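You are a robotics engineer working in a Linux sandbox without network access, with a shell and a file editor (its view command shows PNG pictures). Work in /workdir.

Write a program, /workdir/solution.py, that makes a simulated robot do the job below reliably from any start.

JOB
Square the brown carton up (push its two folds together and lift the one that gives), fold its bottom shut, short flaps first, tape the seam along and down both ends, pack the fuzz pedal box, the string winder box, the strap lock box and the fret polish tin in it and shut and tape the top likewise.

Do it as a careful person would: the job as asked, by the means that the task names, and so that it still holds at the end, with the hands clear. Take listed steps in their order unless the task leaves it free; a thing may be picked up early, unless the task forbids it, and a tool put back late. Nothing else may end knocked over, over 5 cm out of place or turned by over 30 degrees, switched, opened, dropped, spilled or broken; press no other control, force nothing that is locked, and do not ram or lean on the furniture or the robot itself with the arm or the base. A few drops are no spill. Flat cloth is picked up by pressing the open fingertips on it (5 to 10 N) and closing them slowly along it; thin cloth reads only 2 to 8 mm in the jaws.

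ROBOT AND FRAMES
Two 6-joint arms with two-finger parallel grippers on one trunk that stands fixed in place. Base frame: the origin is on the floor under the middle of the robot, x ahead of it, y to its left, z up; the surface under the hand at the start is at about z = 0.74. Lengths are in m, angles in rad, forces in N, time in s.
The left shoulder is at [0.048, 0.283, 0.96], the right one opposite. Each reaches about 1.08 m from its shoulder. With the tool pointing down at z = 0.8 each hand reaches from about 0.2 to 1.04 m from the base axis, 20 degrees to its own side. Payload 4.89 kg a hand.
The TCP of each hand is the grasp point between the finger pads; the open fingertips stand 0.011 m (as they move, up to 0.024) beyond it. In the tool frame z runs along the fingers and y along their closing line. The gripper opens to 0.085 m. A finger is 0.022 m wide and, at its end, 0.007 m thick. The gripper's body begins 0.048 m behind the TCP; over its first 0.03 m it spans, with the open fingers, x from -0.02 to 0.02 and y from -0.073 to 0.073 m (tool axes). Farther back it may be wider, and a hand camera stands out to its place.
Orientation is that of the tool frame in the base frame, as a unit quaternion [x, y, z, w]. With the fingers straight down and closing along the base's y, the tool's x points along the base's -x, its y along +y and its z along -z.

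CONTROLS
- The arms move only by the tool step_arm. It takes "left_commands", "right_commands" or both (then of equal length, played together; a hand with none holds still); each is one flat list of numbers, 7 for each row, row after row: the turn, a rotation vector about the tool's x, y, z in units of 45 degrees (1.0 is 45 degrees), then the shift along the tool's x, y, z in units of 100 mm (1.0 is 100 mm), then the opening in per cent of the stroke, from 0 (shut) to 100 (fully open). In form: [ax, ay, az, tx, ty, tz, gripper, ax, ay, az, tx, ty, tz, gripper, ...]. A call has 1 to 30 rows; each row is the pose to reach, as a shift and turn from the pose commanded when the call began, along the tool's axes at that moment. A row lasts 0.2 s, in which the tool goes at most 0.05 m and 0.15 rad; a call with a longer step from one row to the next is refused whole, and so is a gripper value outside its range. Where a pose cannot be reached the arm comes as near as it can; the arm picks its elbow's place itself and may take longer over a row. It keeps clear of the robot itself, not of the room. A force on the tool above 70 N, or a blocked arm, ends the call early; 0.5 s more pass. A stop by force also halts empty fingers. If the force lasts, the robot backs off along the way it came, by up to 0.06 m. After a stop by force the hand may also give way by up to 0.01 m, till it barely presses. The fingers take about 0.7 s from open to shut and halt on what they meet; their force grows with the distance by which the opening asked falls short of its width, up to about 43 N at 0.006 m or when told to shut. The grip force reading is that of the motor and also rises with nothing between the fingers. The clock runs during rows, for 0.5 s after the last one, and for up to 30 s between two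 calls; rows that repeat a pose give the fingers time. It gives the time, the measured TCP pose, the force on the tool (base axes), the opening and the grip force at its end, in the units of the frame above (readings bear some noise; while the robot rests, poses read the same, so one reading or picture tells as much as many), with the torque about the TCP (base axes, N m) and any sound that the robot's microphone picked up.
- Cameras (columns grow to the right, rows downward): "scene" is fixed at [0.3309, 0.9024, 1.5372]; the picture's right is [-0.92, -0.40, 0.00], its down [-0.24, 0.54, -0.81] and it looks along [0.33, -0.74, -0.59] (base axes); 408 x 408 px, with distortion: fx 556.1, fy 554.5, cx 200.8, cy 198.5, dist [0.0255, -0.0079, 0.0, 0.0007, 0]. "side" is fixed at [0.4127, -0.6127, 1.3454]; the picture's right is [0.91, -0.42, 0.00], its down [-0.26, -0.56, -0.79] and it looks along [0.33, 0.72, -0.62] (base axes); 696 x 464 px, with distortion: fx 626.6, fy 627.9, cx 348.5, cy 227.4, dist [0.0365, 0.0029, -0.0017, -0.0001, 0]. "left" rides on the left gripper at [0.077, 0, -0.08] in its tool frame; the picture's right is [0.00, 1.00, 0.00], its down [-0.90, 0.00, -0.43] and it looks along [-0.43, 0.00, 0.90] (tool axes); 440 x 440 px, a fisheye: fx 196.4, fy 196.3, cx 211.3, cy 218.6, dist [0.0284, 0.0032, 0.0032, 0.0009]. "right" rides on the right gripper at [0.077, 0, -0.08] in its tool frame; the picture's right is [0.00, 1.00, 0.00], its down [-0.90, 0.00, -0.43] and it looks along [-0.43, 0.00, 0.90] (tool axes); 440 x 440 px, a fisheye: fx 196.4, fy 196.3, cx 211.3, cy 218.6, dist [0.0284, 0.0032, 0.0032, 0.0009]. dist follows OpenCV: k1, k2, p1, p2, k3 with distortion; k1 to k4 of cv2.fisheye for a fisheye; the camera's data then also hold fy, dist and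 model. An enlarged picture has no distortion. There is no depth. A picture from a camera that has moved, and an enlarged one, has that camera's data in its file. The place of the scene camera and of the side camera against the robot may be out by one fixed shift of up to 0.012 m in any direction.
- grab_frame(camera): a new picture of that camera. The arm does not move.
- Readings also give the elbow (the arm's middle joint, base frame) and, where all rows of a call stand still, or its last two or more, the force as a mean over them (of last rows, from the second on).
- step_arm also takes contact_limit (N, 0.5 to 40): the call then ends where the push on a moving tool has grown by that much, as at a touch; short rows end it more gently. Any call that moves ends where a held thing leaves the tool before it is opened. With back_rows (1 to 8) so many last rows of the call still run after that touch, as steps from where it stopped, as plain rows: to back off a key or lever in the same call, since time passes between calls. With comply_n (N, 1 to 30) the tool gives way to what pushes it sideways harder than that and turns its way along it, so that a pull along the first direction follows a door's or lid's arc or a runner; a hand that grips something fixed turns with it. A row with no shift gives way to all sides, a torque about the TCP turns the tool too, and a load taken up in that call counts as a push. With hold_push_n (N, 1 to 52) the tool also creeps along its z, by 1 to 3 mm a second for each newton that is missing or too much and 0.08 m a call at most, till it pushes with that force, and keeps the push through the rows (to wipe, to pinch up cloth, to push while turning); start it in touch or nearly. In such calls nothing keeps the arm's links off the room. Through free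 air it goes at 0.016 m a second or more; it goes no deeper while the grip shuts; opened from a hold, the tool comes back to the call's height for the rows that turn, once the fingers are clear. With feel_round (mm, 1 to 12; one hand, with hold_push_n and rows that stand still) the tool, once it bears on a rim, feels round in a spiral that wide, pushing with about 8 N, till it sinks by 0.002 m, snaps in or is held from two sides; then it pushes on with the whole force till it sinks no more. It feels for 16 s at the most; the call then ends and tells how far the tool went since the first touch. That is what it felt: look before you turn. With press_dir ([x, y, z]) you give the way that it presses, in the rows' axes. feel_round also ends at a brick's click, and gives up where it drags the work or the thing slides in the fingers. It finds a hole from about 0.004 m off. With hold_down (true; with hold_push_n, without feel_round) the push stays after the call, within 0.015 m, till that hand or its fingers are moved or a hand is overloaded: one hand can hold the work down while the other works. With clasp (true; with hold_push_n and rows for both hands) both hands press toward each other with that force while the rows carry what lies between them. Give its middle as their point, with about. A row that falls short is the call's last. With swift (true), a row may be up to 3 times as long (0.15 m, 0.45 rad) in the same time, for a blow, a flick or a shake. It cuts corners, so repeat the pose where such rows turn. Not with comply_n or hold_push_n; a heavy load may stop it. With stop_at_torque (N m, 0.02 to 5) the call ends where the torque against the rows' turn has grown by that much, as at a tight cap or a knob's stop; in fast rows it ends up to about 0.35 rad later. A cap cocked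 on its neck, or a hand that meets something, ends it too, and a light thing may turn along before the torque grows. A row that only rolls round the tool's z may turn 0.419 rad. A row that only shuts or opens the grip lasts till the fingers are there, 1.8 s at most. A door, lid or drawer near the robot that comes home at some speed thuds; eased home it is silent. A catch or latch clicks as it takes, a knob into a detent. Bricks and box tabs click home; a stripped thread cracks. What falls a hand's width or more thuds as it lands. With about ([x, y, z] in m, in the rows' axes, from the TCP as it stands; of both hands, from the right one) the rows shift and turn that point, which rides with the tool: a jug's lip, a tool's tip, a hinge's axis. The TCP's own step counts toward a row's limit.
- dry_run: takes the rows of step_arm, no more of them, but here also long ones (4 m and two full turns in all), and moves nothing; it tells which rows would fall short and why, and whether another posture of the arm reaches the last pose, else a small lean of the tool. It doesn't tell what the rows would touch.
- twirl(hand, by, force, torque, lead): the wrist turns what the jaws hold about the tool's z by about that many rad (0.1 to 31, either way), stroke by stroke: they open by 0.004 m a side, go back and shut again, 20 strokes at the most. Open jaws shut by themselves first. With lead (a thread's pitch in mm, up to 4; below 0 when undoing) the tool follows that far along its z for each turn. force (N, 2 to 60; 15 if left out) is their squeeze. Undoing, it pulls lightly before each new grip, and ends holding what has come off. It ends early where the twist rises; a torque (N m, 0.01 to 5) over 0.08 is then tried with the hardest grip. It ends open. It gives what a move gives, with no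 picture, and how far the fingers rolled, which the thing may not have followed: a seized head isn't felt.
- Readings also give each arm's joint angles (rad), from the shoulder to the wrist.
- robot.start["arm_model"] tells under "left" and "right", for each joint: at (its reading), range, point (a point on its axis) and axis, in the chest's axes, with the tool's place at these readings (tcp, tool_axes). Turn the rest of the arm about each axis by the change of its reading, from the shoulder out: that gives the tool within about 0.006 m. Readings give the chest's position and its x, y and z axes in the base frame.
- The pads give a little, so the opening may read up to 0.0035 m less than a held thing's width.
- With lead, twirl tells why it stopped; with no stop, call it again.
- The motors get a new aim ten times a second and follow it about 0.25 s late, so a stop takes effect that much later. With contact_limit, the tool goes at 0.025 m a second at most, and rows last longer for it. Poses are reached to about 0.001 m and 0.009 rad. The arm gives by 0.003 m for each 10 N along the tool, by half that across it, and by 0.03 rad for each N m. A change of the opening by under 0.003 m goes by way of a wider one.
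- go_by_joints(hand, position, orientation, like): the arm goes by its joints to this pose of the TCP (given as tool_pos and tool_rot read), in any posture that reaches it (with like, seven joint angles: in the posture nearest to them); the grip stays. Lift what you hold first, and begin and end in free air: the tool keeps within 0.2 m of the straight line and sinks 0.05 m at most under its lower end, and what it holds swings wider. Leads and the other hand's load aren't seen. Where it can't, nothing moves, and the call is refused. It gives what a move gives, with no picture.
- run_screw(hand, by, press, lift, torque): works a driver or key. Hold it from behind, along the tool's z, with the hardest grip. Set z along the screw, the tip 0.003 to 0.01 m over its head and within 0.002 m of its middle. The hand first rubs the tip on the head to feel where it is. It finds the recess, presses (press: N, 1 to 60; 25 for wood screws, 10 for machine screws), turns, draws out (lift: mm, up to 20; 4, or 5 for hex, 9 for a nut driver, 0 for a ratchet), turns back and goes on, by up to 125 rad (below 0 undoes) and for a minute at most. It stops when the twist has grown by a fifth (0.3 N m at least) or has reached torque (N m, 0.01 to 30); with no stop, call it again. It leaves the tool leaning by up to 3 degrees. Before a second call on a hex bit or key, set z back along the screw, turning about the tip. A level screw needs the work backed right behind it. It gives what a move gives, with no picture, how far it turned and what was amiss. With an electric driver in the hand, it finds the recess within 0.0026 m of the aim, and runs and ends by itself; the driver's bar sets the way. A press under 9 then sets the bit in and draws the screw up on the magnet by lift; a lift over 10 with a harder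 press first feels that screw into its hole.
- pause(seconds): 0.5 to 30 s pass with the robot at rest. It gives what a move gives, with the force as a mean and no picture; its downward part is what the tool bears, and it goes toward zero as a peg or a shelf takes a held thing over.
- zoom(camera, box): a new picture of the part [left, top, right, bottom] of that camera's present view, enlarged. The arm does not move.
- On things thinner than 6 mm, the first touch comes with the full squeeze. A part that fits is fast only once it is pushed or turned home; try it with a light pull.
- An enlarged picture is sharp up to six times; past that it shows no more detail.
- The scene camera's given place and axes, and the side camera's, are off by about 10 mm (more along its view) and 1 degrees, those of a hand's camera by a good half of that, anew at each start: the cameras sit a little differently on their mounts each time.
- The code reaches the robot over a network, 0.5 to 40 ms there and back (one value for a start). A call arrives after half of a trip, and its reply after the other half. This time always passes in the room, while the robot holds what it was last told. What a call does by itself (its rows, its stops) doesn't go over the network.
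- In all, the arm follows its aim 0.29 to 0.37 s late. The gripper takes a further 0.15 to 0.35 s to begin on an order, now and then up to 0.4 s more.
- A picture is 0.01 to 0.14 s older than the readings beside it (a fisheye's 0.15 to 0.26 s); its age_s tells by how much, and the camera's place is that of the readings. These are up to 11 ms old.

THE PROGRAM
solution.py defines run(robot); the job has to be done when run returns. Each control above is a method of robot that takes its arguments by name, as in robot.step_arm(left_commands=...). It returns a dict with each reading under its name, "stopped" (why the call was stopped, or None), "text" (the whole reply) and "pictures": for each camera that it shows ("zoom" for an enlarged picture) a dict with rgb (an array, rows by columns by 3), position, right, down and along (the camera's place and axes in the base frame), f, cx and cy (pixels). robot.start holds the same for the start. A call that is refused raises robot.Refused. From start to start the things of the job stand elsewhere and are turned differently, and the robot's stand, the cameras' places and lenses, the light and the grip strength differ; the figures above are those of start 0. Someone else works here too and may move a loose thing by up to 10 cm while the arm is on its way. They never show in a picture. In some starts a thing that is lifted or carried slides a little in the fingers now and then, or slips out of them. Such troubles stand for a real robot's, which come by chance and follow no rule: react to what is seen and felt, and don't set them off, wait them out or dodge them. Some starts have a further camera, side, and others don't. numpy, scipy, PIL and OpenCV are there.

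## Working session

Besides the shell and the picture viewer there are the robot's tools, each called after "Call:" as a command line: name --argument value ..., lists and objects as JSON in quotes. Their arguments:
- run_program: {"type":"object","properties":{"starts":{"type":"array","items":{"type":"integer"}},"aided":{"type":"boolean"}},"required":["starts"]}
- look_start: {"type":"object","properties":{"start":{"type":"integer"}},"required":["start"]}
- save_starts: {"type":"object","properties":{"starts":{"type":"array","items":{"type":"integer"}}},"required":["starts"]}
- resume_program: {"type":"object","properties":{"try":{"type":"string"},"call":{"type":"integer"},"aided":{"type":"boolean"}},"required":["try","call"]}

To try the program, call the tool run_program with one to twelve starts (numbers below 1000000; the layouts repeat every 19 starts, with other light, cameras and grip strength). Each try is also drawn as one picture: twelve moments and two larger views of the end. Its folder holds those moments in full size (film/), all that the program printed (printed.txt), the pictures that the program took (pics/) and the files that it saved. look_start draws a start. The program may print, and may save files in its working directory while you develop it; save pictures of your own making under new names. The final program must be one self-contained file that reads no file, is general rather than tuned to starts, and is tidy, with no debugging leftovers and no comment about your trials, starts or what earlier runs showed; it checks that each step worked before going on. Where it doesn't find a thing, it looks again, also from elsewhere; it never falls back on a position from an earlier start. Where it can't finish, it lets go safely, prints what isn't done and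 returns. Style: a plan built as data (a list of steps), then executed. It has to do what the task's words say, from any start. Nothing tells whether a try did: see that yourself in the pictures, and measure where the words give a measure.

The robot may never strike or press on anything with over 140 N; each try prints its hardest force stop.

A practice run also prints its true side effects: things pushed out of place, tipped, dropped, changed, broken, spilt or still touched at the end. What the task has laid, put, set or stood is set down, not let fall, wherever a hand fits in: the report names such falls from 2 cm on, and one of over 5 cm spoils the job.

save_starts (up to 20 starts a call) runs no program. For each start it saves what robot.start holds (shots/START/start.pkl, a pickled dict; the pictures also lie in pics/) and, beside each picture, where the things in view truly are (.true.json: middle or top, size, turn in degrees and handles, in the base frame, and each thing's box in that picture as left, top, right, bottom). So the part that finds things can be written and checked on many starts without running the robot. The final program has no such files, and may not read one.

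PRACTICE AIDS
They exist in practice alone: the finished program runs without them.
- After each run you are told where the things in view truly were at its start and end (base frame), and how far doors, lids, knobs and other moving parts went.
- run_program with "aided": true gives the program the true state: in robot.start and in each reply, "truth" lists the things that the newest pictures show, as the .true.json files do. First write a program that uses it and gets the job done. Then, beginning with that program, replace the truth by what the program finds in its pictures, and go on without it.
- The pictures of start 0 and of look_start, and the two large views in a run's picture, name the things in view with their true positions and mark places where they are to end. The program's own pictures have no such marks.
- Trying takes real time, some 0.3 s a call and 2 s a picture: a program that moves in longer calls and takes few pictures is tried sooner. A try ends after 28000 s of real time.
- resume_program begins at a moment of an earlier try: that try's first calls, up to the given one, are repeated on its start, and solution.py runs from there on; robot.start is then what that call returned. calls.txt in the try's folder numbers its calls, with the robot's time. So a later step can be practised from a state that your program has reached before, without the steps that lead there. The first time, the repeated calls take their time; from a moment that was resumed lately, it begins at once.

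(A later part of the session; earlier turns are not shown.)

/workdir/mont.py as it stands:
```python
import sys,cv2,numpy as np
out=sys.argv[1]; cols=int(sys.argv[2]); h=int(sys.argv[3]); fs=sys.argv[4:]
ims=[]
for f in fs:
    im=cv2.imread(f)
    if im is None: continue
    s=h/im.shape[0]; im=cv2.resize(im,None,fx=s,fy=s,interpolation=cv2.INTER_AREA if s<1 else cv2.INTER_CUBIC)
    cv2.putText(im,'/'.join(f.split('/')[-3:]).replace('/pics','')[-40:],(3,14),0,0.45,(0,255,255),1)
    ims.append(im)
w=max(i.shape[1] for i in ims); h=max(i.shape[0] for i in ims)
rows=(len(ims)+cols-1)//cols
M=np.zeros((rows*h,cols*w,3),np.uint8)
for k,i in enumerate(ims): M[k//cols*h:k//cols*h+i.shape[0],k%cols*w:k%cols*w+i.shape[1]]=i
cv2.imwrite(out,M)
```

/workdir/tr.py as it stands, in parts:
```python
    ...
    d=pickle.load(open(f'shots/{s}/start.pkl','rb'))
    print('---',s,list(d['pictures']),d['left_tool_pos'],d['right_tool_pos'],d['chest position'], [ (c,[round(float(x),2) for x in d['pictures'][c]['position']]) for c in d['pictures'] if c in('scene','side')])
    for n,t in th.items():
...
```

View /workdir/v/a.png

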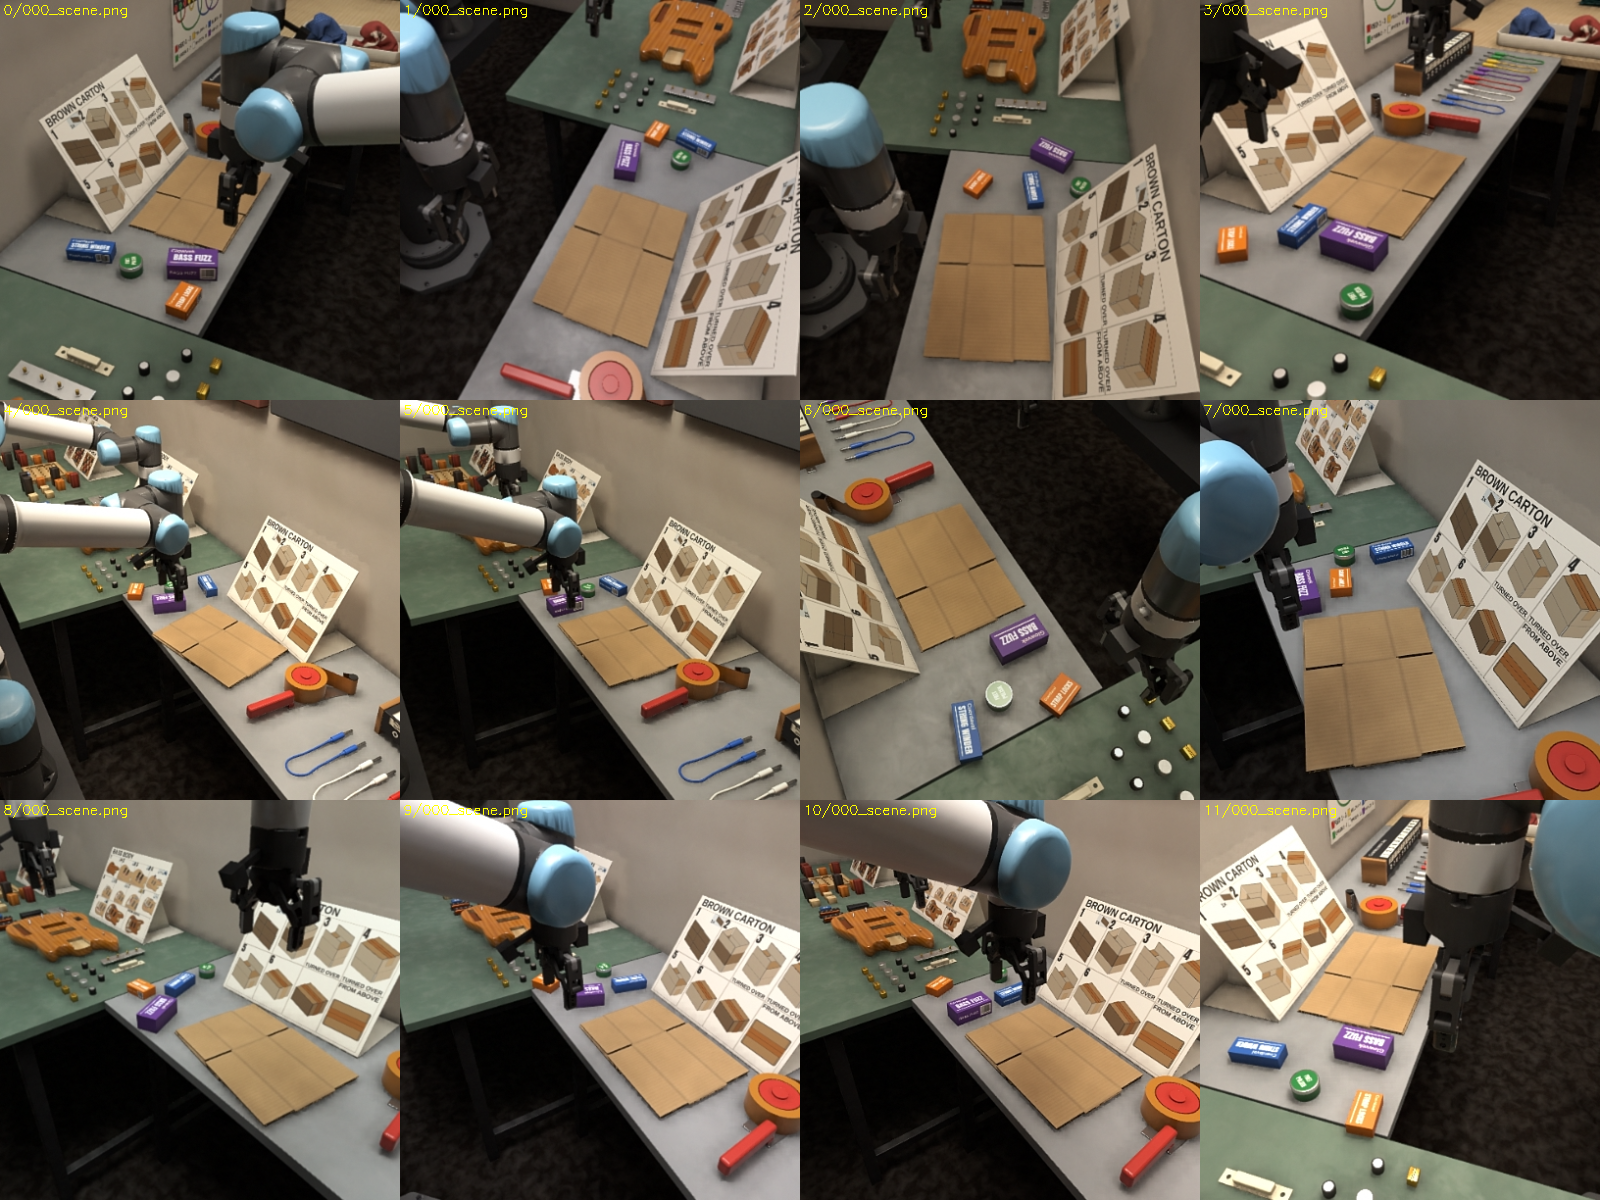

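```bash
cd /workdir; cat > lib0.py <<'E'
import numpy as np, cv2, json
from scipy.spatial.transform import Rotation as Rot

def frame(z, y):
    z=np.array(z,float); z/=np.linalg.norm(z)
    y=np.array(y,float); y-=z*(y@z); y/=np.linalg.norm(y)
    return np.column_stack([np.cross(y,z),y,z])
DOWN=frame([0,0,-1],[0,1,0])
class Bot:
    def __init__(s,robot):
        s.r=robot; s.last=robot.start
        s.p={h:np.array(robot.start[h+'_tool_pos']) for h in('left','right')}
        s.R={h:Rot.from_quat(robot.start[h+'_tool_rot']).as_matrix() for h in('left','right')}
        s.g={h:100 for h in('left','right')}
    def go(s,h,p,R=None,g=None,step=0.045,**kw):
        R=s.R[h] if R is None else R
        g=s.g[h] if g is None else g
        p=np.array(p,float)
        rv=Rot.from_matrix(s.R[h].T@R).as_rotvec(); d=s.R[h].T@(p-s.p[h])
        n=max(1,int(np.ceil(max(np.linalg.norm(rv)/0.14,np.linalg.norm(d)/step))))
        rows=[]
        for i in range(1,n+1): rows+=list(rv*i/n/(np.pi/4))+list(d*i/n*10)+[g]
        o=s.r.step_arm(**{h+'_commands':[float(x) for x in rows]},**kw)
        s.p[h]=p; s.R[h]=R; s.g[h]=g; s.last=o
        print(h,p,o[h+'_tool_pos'],o['stopped'])
        return o
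E
cat lib0.py > solution.py; cat >> solution.py <<'E'
def run(robot):
    b=Bot(robot)
    print(json.dumps(robot.start.get('truth'),indent=0).replace('\n',' '))
    o=b.go('right',[0.70,-0.15,1.0],frame([0.5,0,-1],[0,1,0]))
    print(o['text']); print(o.keys(), o['pictures'].keys())
    robot.grab_frame(camera='right')
    o=robot.zoom(camera='right',box=[90,130,330,370])
    print(o['text'],{k:v for k,v in o['pictures']['zoom'].items() if k!='rgb'},o['pictures']['zoom']['rgb'].shape)
    b.go('right',[0.72,-0.12,1.0],frame([1,0,-0.3],[0,1,0]))
    robot.grab_frame(camera='right')
    robot.zoom(camera='right',box=[70,80,350,360])
    robot.zoom(camera='right',box=[70,80,210,220])
    robot.zoom(camera='right',box=[210,80,350,220])
    robot.zoom(camera='right',box=[70,200,210,340])
    robot.zoom(camera='right',box=[210,200,350,340])
    b.go('right',[0.8,-0.38,0.95],frame([-0.45,0,-0.9],[0,1,0]))
    robot.grab_frame(camera='right')
    robot.zoom(camera='right',box=[70,80,350,360])
    robot.zoom(camera='right',box=[140,220,280,360])
    b.go('right',[0.92,-0.38,0.90],frame([-0.45,0,-0.9],[0,1,0]))
    robot.grab_frame(camera='right')
    robot.zoom(camera='right',box=[110,120,310,320])
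    robot.zoom(camera='side',box=[496,300,696,464])
    robot.zoom(camera='side',box=[290,190,590,430])
E
```

```text
(no output)
```

Call:
run_program --starts '[0]' --aided true

```text
start 0: the program ran to its end; ended at 8 s after 19 calls; force stops 0; side effects: none; picture: runs/002_start0/film.png
truly, at the start (base frame, m): brown carton middle [0.763, -0.03, 0.742], turned -90.0 degrees; fuzz pedal box middle [0.68, 0.146, 0.761], turned -159.0 degrees; brown carton inside top [0.718, -0.03, 0.813], turned -90.0 degrees; string winder box middle [0.904, 0.191, 0.755], turned -164.0 degrees; strap lock box middle [0.656, 0.241, 0.753], turned -92.0 degrees; fret polish tin middle [0.8, 0.198, 0.755], turned -60.0 degrees; bridge saddle middle [0.54, 0.355, 0.749], turned -90.0 degrees; brown carton back bottom flap middle [0.677, -0.17, 0.751], turned to 0.0 degrees (shut 90.0, open 0.0); bass knob middle [0.596, 0.355, 0.749], turned -90.0 degrees; brown carton right bottom flap middle [0.681, -0.2, 0.744], turned to -0.0 degrees (shut 90.0, open 0.0); brown carton back wall middle [0.763, -0.17, 0.751], turned to 178.0 degrees (shut 90.0, open 0.0); brown carton right wall middle [0.763, -0.2, 0.744], turned to 2.0 degrees (shut 90.0, open 0.0); bridge saddle middle [0.54, 0.41, 0.749], turned -90.0 degrees; bridge thumb nut middle [0.596, 0.41, 0.75], turned -90.0 degrees; bass knob middle [0.652, 0.41, 0.749], turned -90.0 degrees; red tape gun middle [0.809, -0.373, 0.769], turned 5.0 degrees
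truly, at the end (base frame, m): brown carton middle [0.763, -0.03, 0.742], turned -90.0 degrees; fuzz pedal box middle [0.68, 0.146, 0.761], turned -159.0 degrees; brown carton inside top [0.718, -0.03, 0.813], turned -90.0 degrees; string winder box middle [0.904, 0.191, 0.755], turned -164.0 degrees; strap lock box middle [0.656, 0.241, 0.753], turned -92.0 degrees; fret polish tin middle [0.8, 0.198, 0.755], turned -60.0 degrees; red tape gun middle [0.809, -0.373, 0.769], turned 5.0 degrees; brown carton right top flap middle [0.845, -0.2, 0.744], turned to -0.0 degrees (shut 90.0, open 0.0); blue patch plug middle [0.814, -0.563, 0.746], turned -90.0 degrees; brown carton right wall middle [0.763, -0.2, 0.744], turned to 2.0 degrees (shut 90.0, open 0.0); brown carton back top flap middle [0.849, -0.17, 0.751], turned to 0.0 degrees (shut 90.0, open 0.0); brown carton back wall middle [0.763, -0.17, 0.751], turned to 178.0 degrees (shut 90.0, open 0.0); blue patch plug middle [0.814, -0.607, 0.746], turned -90.0 degrees; bridge saddle middle [0.54, 0.355, 0.749], turned -90.0 degrees; bass knob middle [0.596, 0.355, 0.749], turned -90.0 degrees; brown carton right bottom flap middle [0.681, -0.2, 0.744], turned to -0.0 degrees (shut 90.0, open 0.0)
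truly, parts that move: brown carton back bottom flap turns from 90 (shut) to 0 (open) degrees: 0 at the start, 0 to 0 on the way, 0 at the end; brown carton right bottom flap turns from 90 (shut) to 0 (open) degrees: -0 at the start, -0 to -0 on the way, -0 at the end; brown carton back wall turns from 90 (shut) to 0 (open) degrees: 178 at the start, 178 to 178 on the way, 178 at the end; brown carton right wall turns from 90 (shut) to 0 (open) degrees: 2 at the start, 2 to 2 on the way, 2 at the end; brown carton front bottom flap turns from 90 (shut) to 0 (open) degrees: 0 at the start, 0 to 0 on the way, 0 at the end; brown carton back top flap turns from 90 (shut) to 0 (open) degrees: 0 at the start, 0 to 0 on the way, 0 at the end; brown carton left bottom flap turns from 90 (shut) to 0 (open) degrees: 0 at the start, 0 to 0 on the way, 0 at the end; brown carton right top flap turns from 90 (shut) to 0 (open) degrees: -0 at the start, -0 to -0 on the way, -0 at the end
0.0 ], "pivot": [ 0.763, -0.13, 0.743 ], "now": 2.0, "shut_open": [ 90.0, 0.0 ] }, { "name": "bridge saddle", "centre": [ 0.54, 0.41, 0.749 ], "size": [ 0.021, 0.016, 0.018 ], "yaw": -90.0, "tilt": 0, "foot_top_z": [ 0.74, 0.758 ] }, { "name": "bridge thumb nut", "centre": [ 0.596, 0.41, 0.75 ], "size": [ 0.025, 0.025, 0.02 ], "yaw": -90.0, "tilt": 0, "foot_top_z": [ 0.74, 0.76 ] }, { "name": "bass knob", "centre": [ 0.652, 0.41, 0.749 ], "size": [ 0.02, 0.02, 0.018 ], "yaw": -90.0, "tilt": 0, "foot_top_z": [ 0.74, 0.758 ] }, { "name": "red tape gun", "centre": [ 0.809, -0.373, 0.769 ], "size": [ 0.307, 0.125, 0.058 ], "yaw": 5.0, "tilt": 0, "foot_top_z": [ 0.74, 0.798 ], "handles": [ [ 0.717, -0.398, 0.769 ] ] } ]
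right [ 0.7  -0.15  1.  ] [0.7001, -0.1502, 0.9987] None
time: 1.6
left_tool_pos: [0.547, 0.2428, 1.0247]
left_tool_rot: [0.0, 1.0, 0.0, 0.0]
left_ft_force: [1.2, -0.3, 0.1]
left_ft_torque: [-0.02, 0.03, -0.01]
left_finger_gap: 0.0852
left_gripper_force: 0.1
left_joint angles: [0.087, 0.063, 0.0, 1.813, 1.874, 1.571, 0.089]
left_elbow: [0.087, 0.4115, 1.3859]
right_tool_pos: [0.7001, -0.1502, 0.9987]
right_tool_rot: [0.002, 0.973, -0.001, 0.229]
right_ft_force: [-0.1, -0.4, 0.0]
right_ft_torque: [-0.02, 0.0, 0.02]
right_finger_gap: 0.0853
right_gripper_force: 0.0
right_joint angles: [0.243, 0.353, 0.0, 1.714, 2.519, 1.679, 0.222]
right_elbow: [0.2005, -0.3778, 1.3598]
right joints allow a turn about the tool's z of: [2.793, -3.142]
chest position: [-0.0001, -0.0, 0.9599]
chest axes: [[1.0, 0.0, -0.0001], [0.0, 1.0, 0.0], [0.0001, 0.0, 1.0]]
dict_keys(['stopped', 'text', 'time', 'left_tool_pos', 'left_tool_rot', 'left_ft_force', 'left_ft_torque', 'left_finger_gap', 'left_gripper_force', 'left_joint angles', 'left_elbow', 'right_tool_pos', 'right_tool_rot', 'right_ft_force', 'right_ft_torque', 'right_finger_gap', 'right_gripper_force', 'right_joint angles', 'right_elbow', "right joints allow a turn about the tool's z of", 'chest position', 'chest axes', 'truth', 'pictures']) dict_keys([])
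1.28 times; it has an f, cx and cy of its own {'position': array([ 0.596 , -0.1503,  1.0365]), 'right': array([1.7e-03, 1.0e+00, 7.0e-04]), 'down': array([ 0.6149, -0.0017,  0.7886]), 'along': array([ 0.7886, -0.0009, -0.6149]), 'f': 251.3, 'cx': 223.0, 'cy': 149.7, 'age_s': 0.18} (440, 440, 3)
right [ 0.72 -0.12  1.  ] [0.7211, -0.1193, 1.0008] None
right [ 0.8  -0.38  0.95] [0.7999, -0.3804, 0.9504] None
right [ 0.92 -0.38  0.9 ] [0.8331, -0.3801, 0.9357] None
```

```bash
cd /workdir; ls -R runs/002_start0 | head -80; cat runs/002_start0/calls.txt; python3 mont.py v/a.png 3 520 $(ls runs/002_start0/pics/*.png | grep -v 000_ | head -9); python3 mont.py v/b.png 3 520 $(ls runs/002_start0/pics/*.png | grep -v 000_ | tail -n +10)
```

```text
runs/002_start0:
calls.txt
film
film.png
pics
printed.txt
solution.py

runs/002_start0/film:
00_0s.png
01_0s.png
02_0s.png
03_7s.png
04_7s.png
05_7s.png
06_7s.png
07_7s.png
08_7s.png
09_8s.png
10_8s.png
11_8s.png

runs/002_start0/pics:
000_left.json
000_left.png
000_right.json
000_right.png
000_scene.json
000_scene.png
000_side.json
000_side.png
002_right.json
002_right.png
003_zoom.json
003_zoom.png
005_right.json
005_right.png
006_zoom.json
006_zoom.png
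007_zoom.json
007_zoom.png
008_zoom.json
008_zoom.png
009_zoom.json
009_zoom.png
010_zoom.json
010_zoom.png
013_right.json
013_right.png
014_zoom.json
014_zoom.png
015_zoom.json
015_zoom.png
017_right.json
017_right.png
018_zoom.json
018_zoom.png
019_zoom.json
019_zoom.png
020_zoom.json
020_zoom.png
1 1.6 s step_arm
2 1.7 s grab_frame
3 1.7 s zoom
4 3.6 s step_arm
5 3.6 s grab_frame
6 3.6 s zoom
7 3.7 s zoom
8 3.7 s zoom
9 3.8 s zoom
10 3.8 s zoom
11 7.1 s step_arm
12 7.1 s grab_frame
13 7.2 s zoom
14 7.2 s zoom
15 8.3 s step_arm
16 8.3 s grab_frame
17 8.4 s zoom
18 8.4 s zoom
19 8.4 s zoom
```

View /workdir/v/a.png

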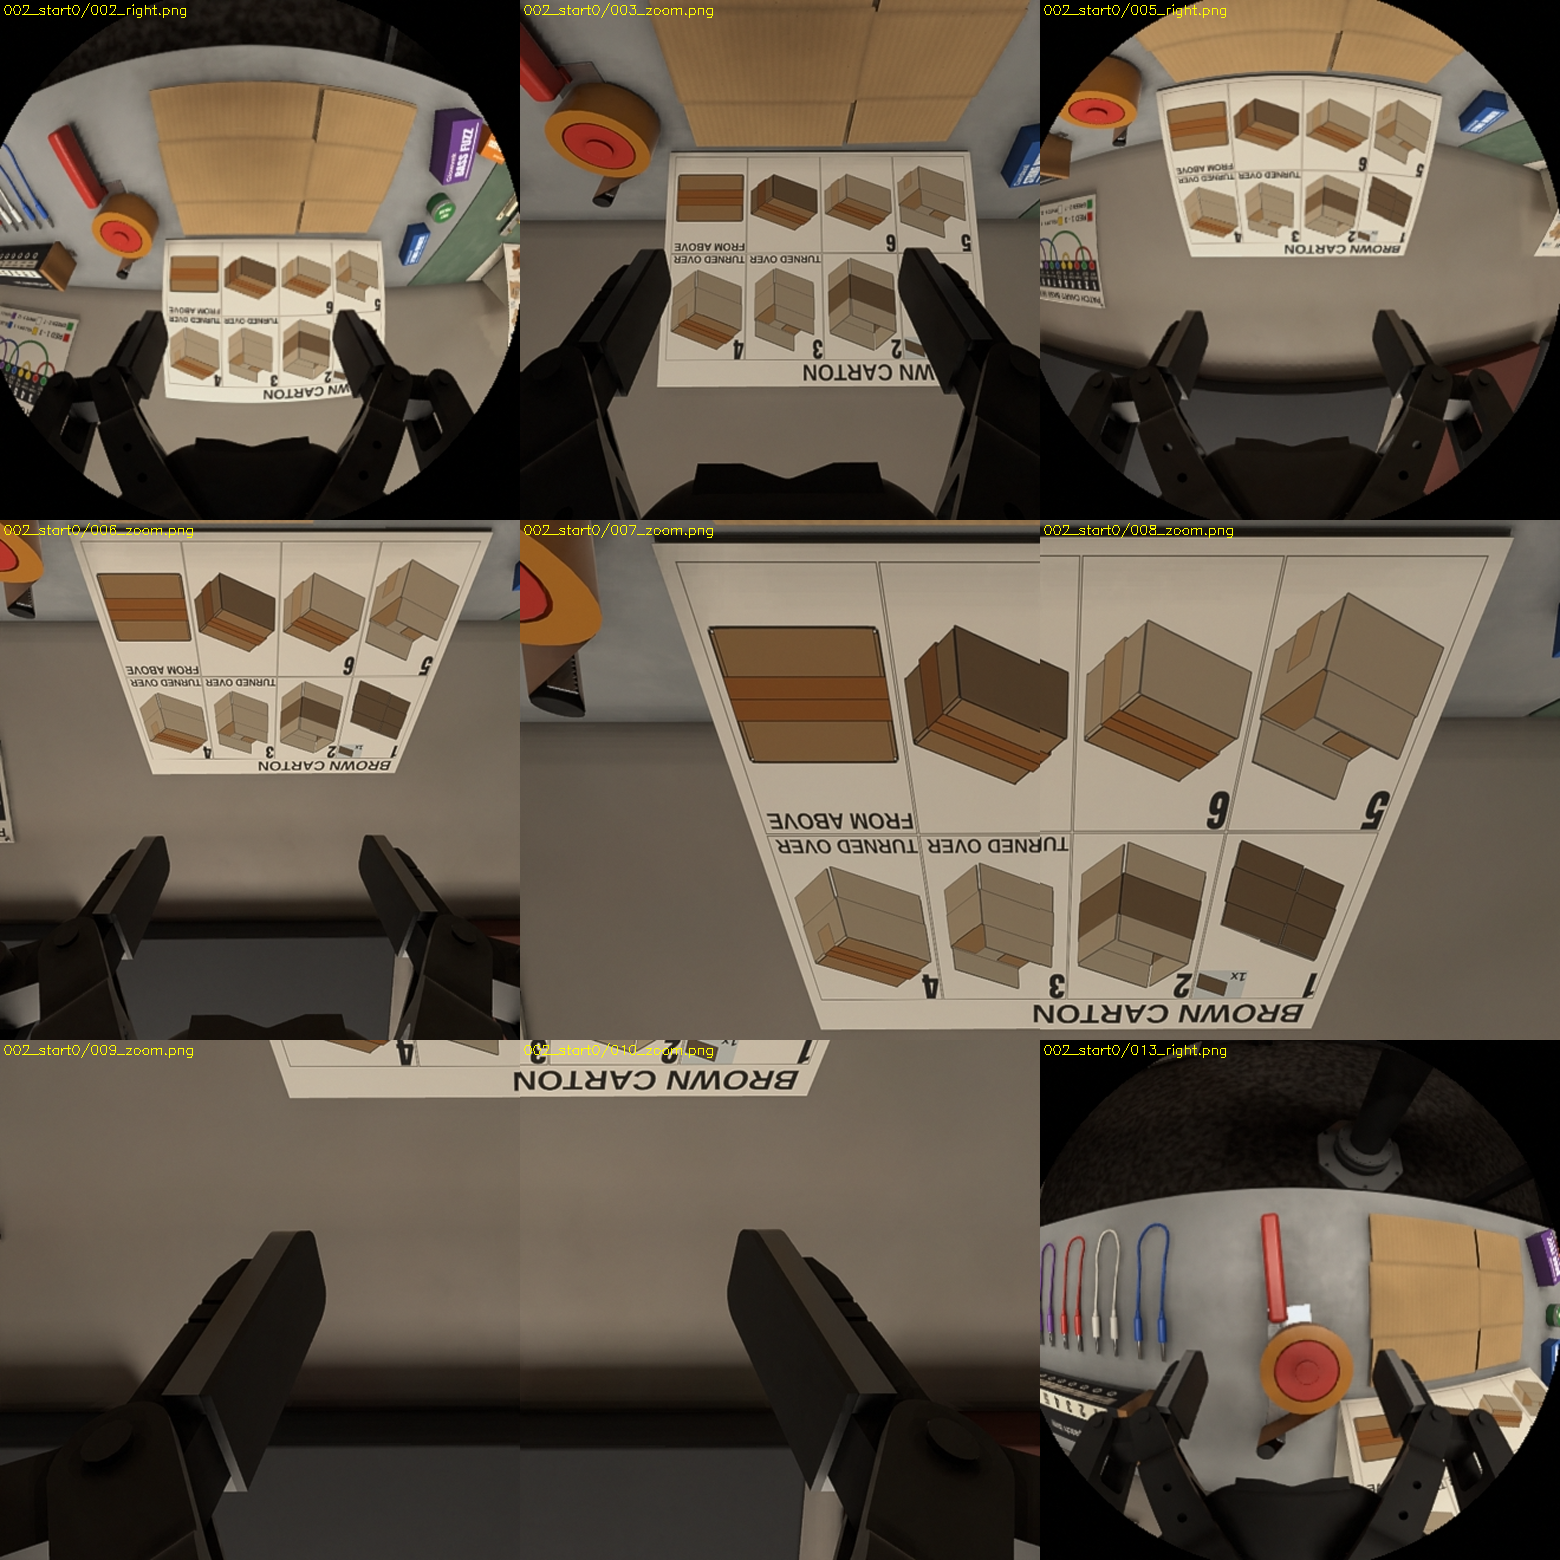

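View /workdir/v/b.png

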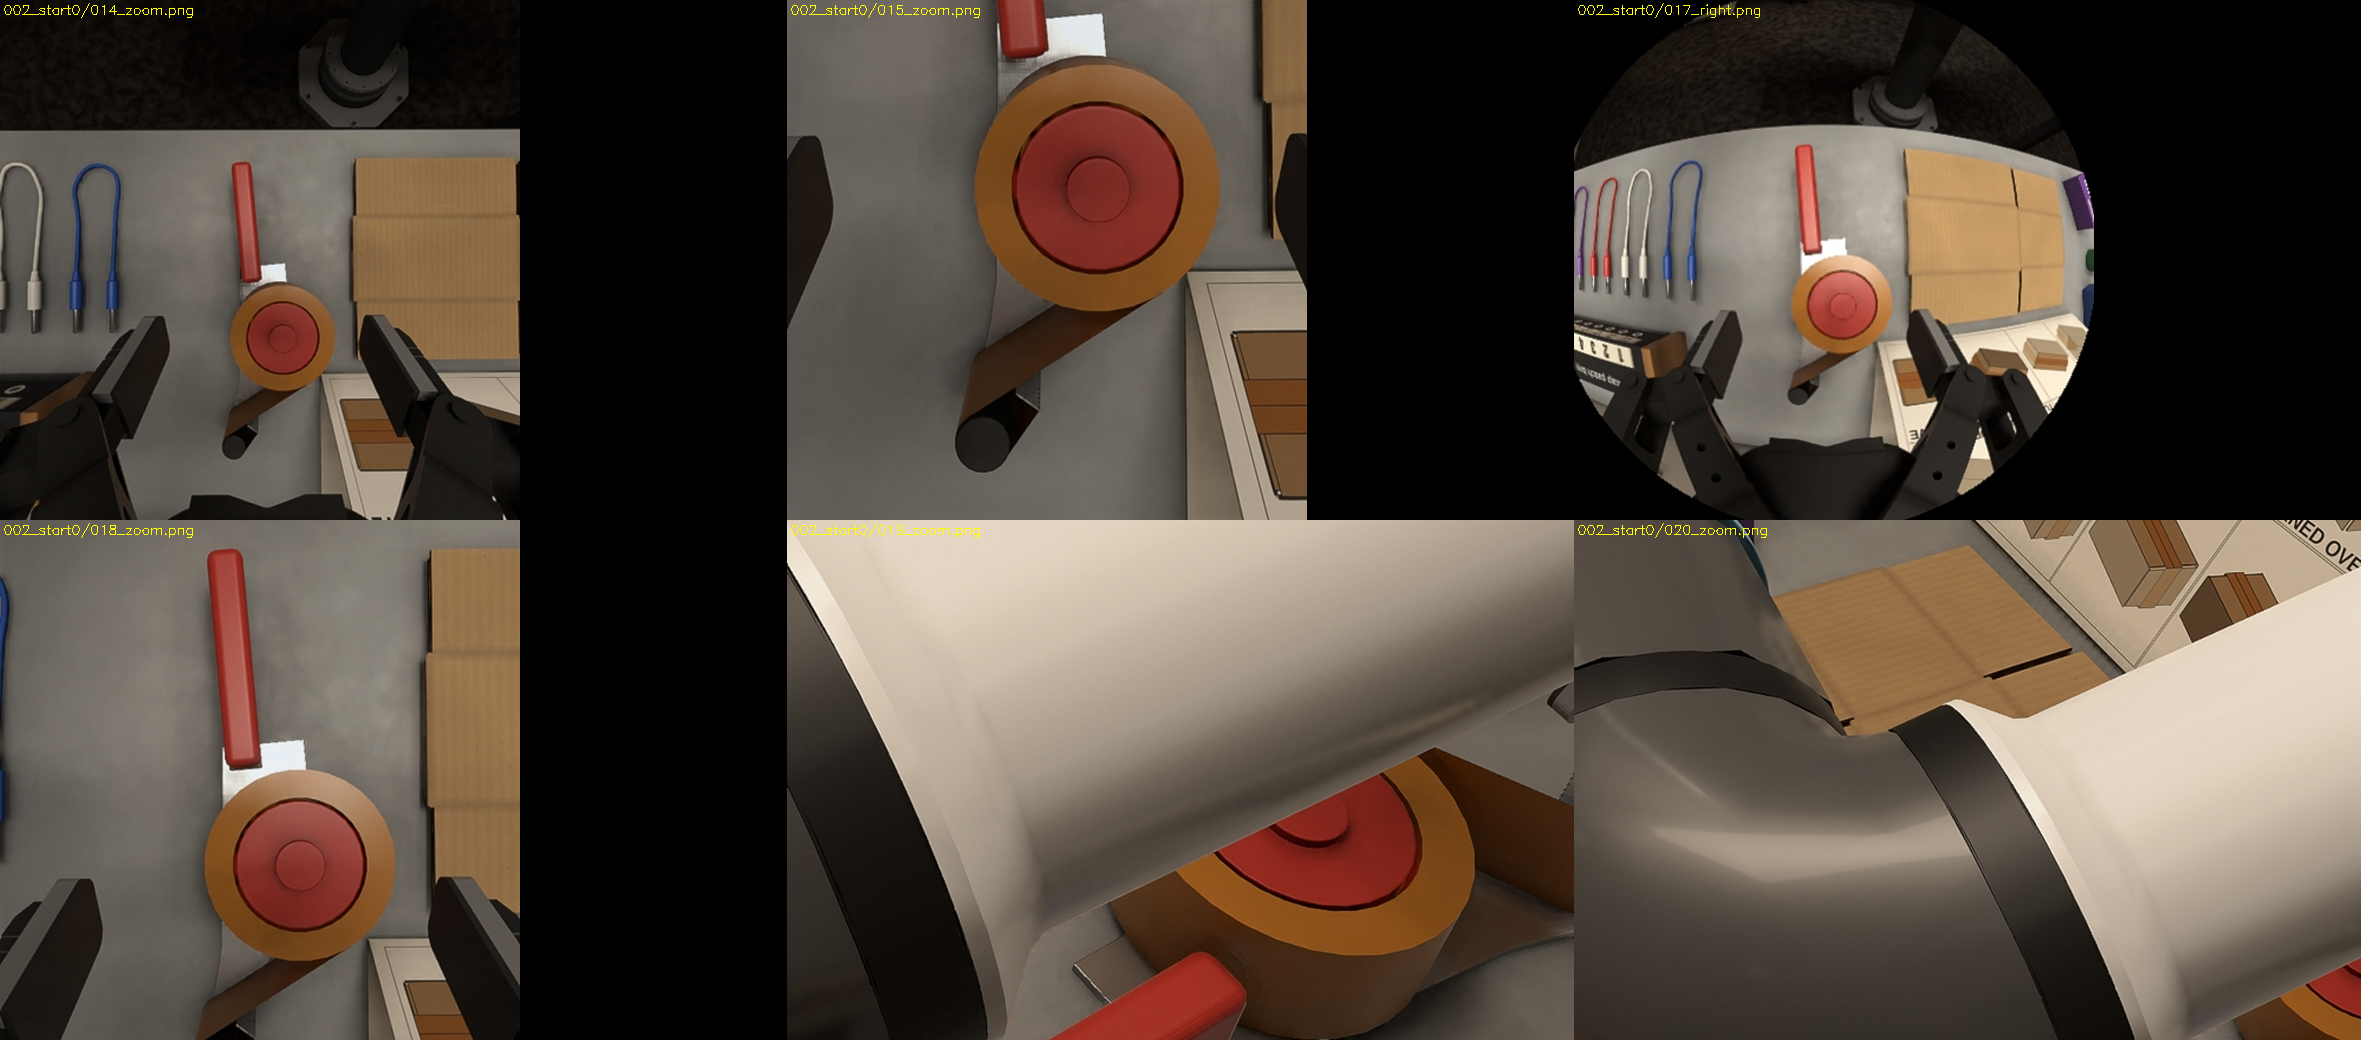

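```bash
cd /workdir; cat >> lib0.py <<'E'
def proj(c,P):
    d=np.array(P,float)-c['position']; x,y,z=d@c['right'],d@c['down'],d@c['along']
    if c.get('model')=='fisheye':
        r=np.hypot(x,y)+1e-12; t=np.arctan2(r,z); k=c['dist']
        td=t*(1+k[0]*t**2+k[1]*t**4+k[2]*t**6+k[3]*t**8)
        return np.array([c['cx']+c['f']*td*x/r,c['cy']+c['fy']*td*y/r])
    return np.array([c['cx']+c['f']*x/z,c['cy']+c['f']*y/z])
def zoomat(robot,cam,P,half):
    c=robot.grab_frame(camera=cam)['pictures'][cam]
    u,v=proj(c,P); H,W=c['rgb'].shape[:2]
    u=min(max(u,half),W-half); v=min(max(v,half),H-half)
    return robot.zoom(camera=cam,box=[int(u-half),int(v-half),int(u+half),int(v+half)])['pictures']['zoom']
E
cat lib0.py > solution.py; cat >> solution.py <<'E'
def run(robot):
    b=Bot(robot)
    H=[0.94,-0.39,0.77]
    b.go('right',[0.85,-0.40,1.0],frame([0,0,-1],[0,-1,0])@Rot.from_rotvec([0,0,0.5]).as_matrix())
    b.go('right',[0.87,-0.40,0.90],frame([0,0,-1],[0,-1,0])@Rot.from_rotvec([0,0,0.3]).as_matrix())
    zoomat(robot,'right',H,50)
    b.go('right',[0.94,-0.40,0.88],frame([0,0,-1],[-1,0,0]))
    zoomat(robot,'right',H,60)
    b.go('right',[0.94,-0.38,0.88],frame([0,0,-1],[0,1,0]))
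    zoomat(robot,'right',H,60)
    b.go('right',[0.98,-0.39,0.89],frame([0,0,-1],[0,1,0]))
    zoomat(robot,'right',H,60)
    b.go('right',[0.94,-0.44,0.88],frame([0,0,-1],[1,0,0]))
    zoomat(robot,'right',H,60)
    b.go('right',[0.85,-0.47,0.88],frame([0,0,-1],[1,0,0]))
    zoomat(robot,'right',[0.85,-0.39,0.77],110)
    b.go('right',[0.62,-0.27,0.95],frame([0,0,-1],[0,1,0]))
    b.go('right',[0.55,-0.22,0.79],frame([0.8,0,-1],[0,1,0]))
    zoomat(robot,'right',[0.645,-0.26,0.745],40)
    zoomat(robot,'right',[0.645,-0.13,0.745],40)
    b.go('right',[0.55,0.03,0.79],frame([0.8,0,-1],[0,1,0]))
    zoomat(robot,'right',[0.645,0.07,0.745],40)
    b.go('right',[0.55,-0.4,0.79],frame([0.8,0,-1],[0,1,0]))
    zoomat(robot,'right',[0.7,-0.39,0.765],50)
E
```

```text
(no output)
```

Call:
run_program --starts '[0]' --aided true

```text
start 0: the program ran to its end; ended at 29 s after 31 calls; force stops 0; side effects: none; picture: runs/003_start0/film.png
truly, at the start (base frame, m): brown carton middle [0.763, -0.03, 0.742], turned -90.0 degrees; fuzz pedal box middle [0.68, 0.146, 0.761], turned -159.0 degrees; brown carton inside top [0.718, -0.03, 0.813], turned -90.0 degrees; string winder box middle [0.904, 0.191, 0.755], turned -164.0 degrees; strap lock box middle [0.656, 0.241, 0.753], turned -92.0 degrees; fret polish tin middle [0.8, 0.198, 0.755], turned -60.0 degrees; bridge saddle middle [0.54, 0.355, 0.749], turned -90.0 degrees; brown carton back bottom flap middle [0.677, -0.17, 0.751], turned to 0.0 degrees (shut 90.0, open 0.0); bass knob middle [0.596, 0.355, 0.749], turned -90.0 degrees; brown carton right bottom flap middle [0.681, -0.2, 0.744], turned to -0.0 degrees (shut 90.0, open 0.0); brown carton back wall middle [0.763, -0.17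, 0.751], turned to 178.0 degrees (shut 90.0, open 0.0); brown carton right wall middle [0.763, -0.2, 0.744], turned to 2.0 degrees (shut 90.0, open 0.0); bridge saddle middle [0.54, 0.41, 0.749], turned -90.0 degrees; bridge thumb nut middle [0.596, 0.41, 0.75], turned -90.0 degrees; bass knob middle [0.652, 0.41, 0.749], turned -90.0 degrees; red tape gun middle [0.809, -0.373, 0.769], turned 5.0 degrees
truly, at the end (base frame, m): brown carton middle [0.763, -0.03, 0.742], turned -90.0 degrees; fuzz pedal box middle [0.68, 0.146, 0.761], turned -159.0 degrees; brown carton inside top [0.718, -0.03, 0.813], turned -90.0 degrees; string winder box middle [0.904, 0.191, 0.755], turned -164.0 degrees; strap lock box middle [0.656, 0.241, 0.753], turned -92.0 degrees; fret polish tin middle [0.8, 0.198, 0.755], turned -60.0 degrees; brown carton right bottom flap middle [0.681, -0.2, 0.744], turned to -0.0 degrees (shut 90.0, open 0.0); blue patch lead middle [0.707, -0.585, 0.743]; brown carton back bottom flap middle [0.677, -0.17, 0.751], turned to 0.0 degrees (shut 90.0, open 0.0); red tape gun middle [0.809, -0.373, 0.769], turned 5.0 degrees; bridge saddle middle [0.54, 0.355, 0.749], turned -90.0 degrees; bass knob middle [0.596, 0.355, 0.749], turned -90.0 degrees; brown carton right wall middle [0.763, -0.2, 0.744], turned to 2.0 degrees (shut 90.0, open 0.0); blue patch plug middle [0.814, -0.563, 0.746], turned -90.0 degrees; brown carton back wall middle [0.763, -0.17, 0.751], turned to 178.0 degrees (shut 90.0, open 0.0); bridge saddle middle [0.54, 0.41, 0.749], turned -90.0 degrees
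truly, parts that move: brown carton back bottom flap turns from 90 (shut) to 0 (open) degrees: 0 at the start, 0 to 0 on the way, 0 at the end; brown carton right bottom flap turns from 90 (shut) to 0 (open) degrees: -0 at the start, -0 to -0 on the way, -0 at the end; brown carton back wall turns from 90 (shut) to 0 (open) degrees: 178 at the start, 178 to 178 on the way, 178 at the end; brown carton right wall turns from 90 (shut) to 0 (open) degrees: 2 at the start, 2 to 2 on the way, 2 at the end; brown carton right top flap turns from 90 (shut) to 0 (open) degrees: -0 at the start, -0 to -0 on the way, -0 at the end; brown carton back top flap turns from 90 (shut) to 0 (open) degrees: 0 at the start, 0 to 0 on the way, 0 at the end; brown carton front bottom flap turns from 90 (shut) to 0 (open) degrees: 0 at the start, 0 to 0 on the way, 0 at the end; brown carton left bottom flap turns from 90 (shut) to 0 (open) degrees: 0 at the start, 0 to 0 on the way, 0 at the end
right [ 0.85 -0.4   1.  ] [0.8503, -0.4005, 0.9993] None
right [ 0.87 -0.4   0.9 ] [0.8697, -0.3998, 0.9006] None
right [ 0.94 -0.4   0.88] [0.9395, -0.4006, 0.8786] None
right [ 0.94 -0.38  0.88] [0.9402, -0.3801, 0.8794] None
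right [ 0.98 -0.39  0.89] [0.9694, -0.3888, 0.8877] None
right [ 0.94 -0.44  0.88] [0.9303, -0.4373, 0.8765] None
right [ 0.85 -0.47  0.88] [0.8391, -0.4662, 0.8767] None
right [ 0.62 -0.27  0.95] [0.6119, -0.2686, 0.9447] None
right [ 0.55 -0.22  0.79] [0.5419, -0.2171, 0.7843] None
right [0.55 0.03 0.79] [0.5421, 0.0361, 0.7826] None
right [ 0.55 -0.4   0.79] [0.5397, -0.3993, 0.787] None
```

```bash
cd /workdir; d=$(ls -d runs/* | tail -1); python3 mont.py v/a.png 4 440 $(ls $d/pics/*zoom.png)
```

```text
(no output)
```

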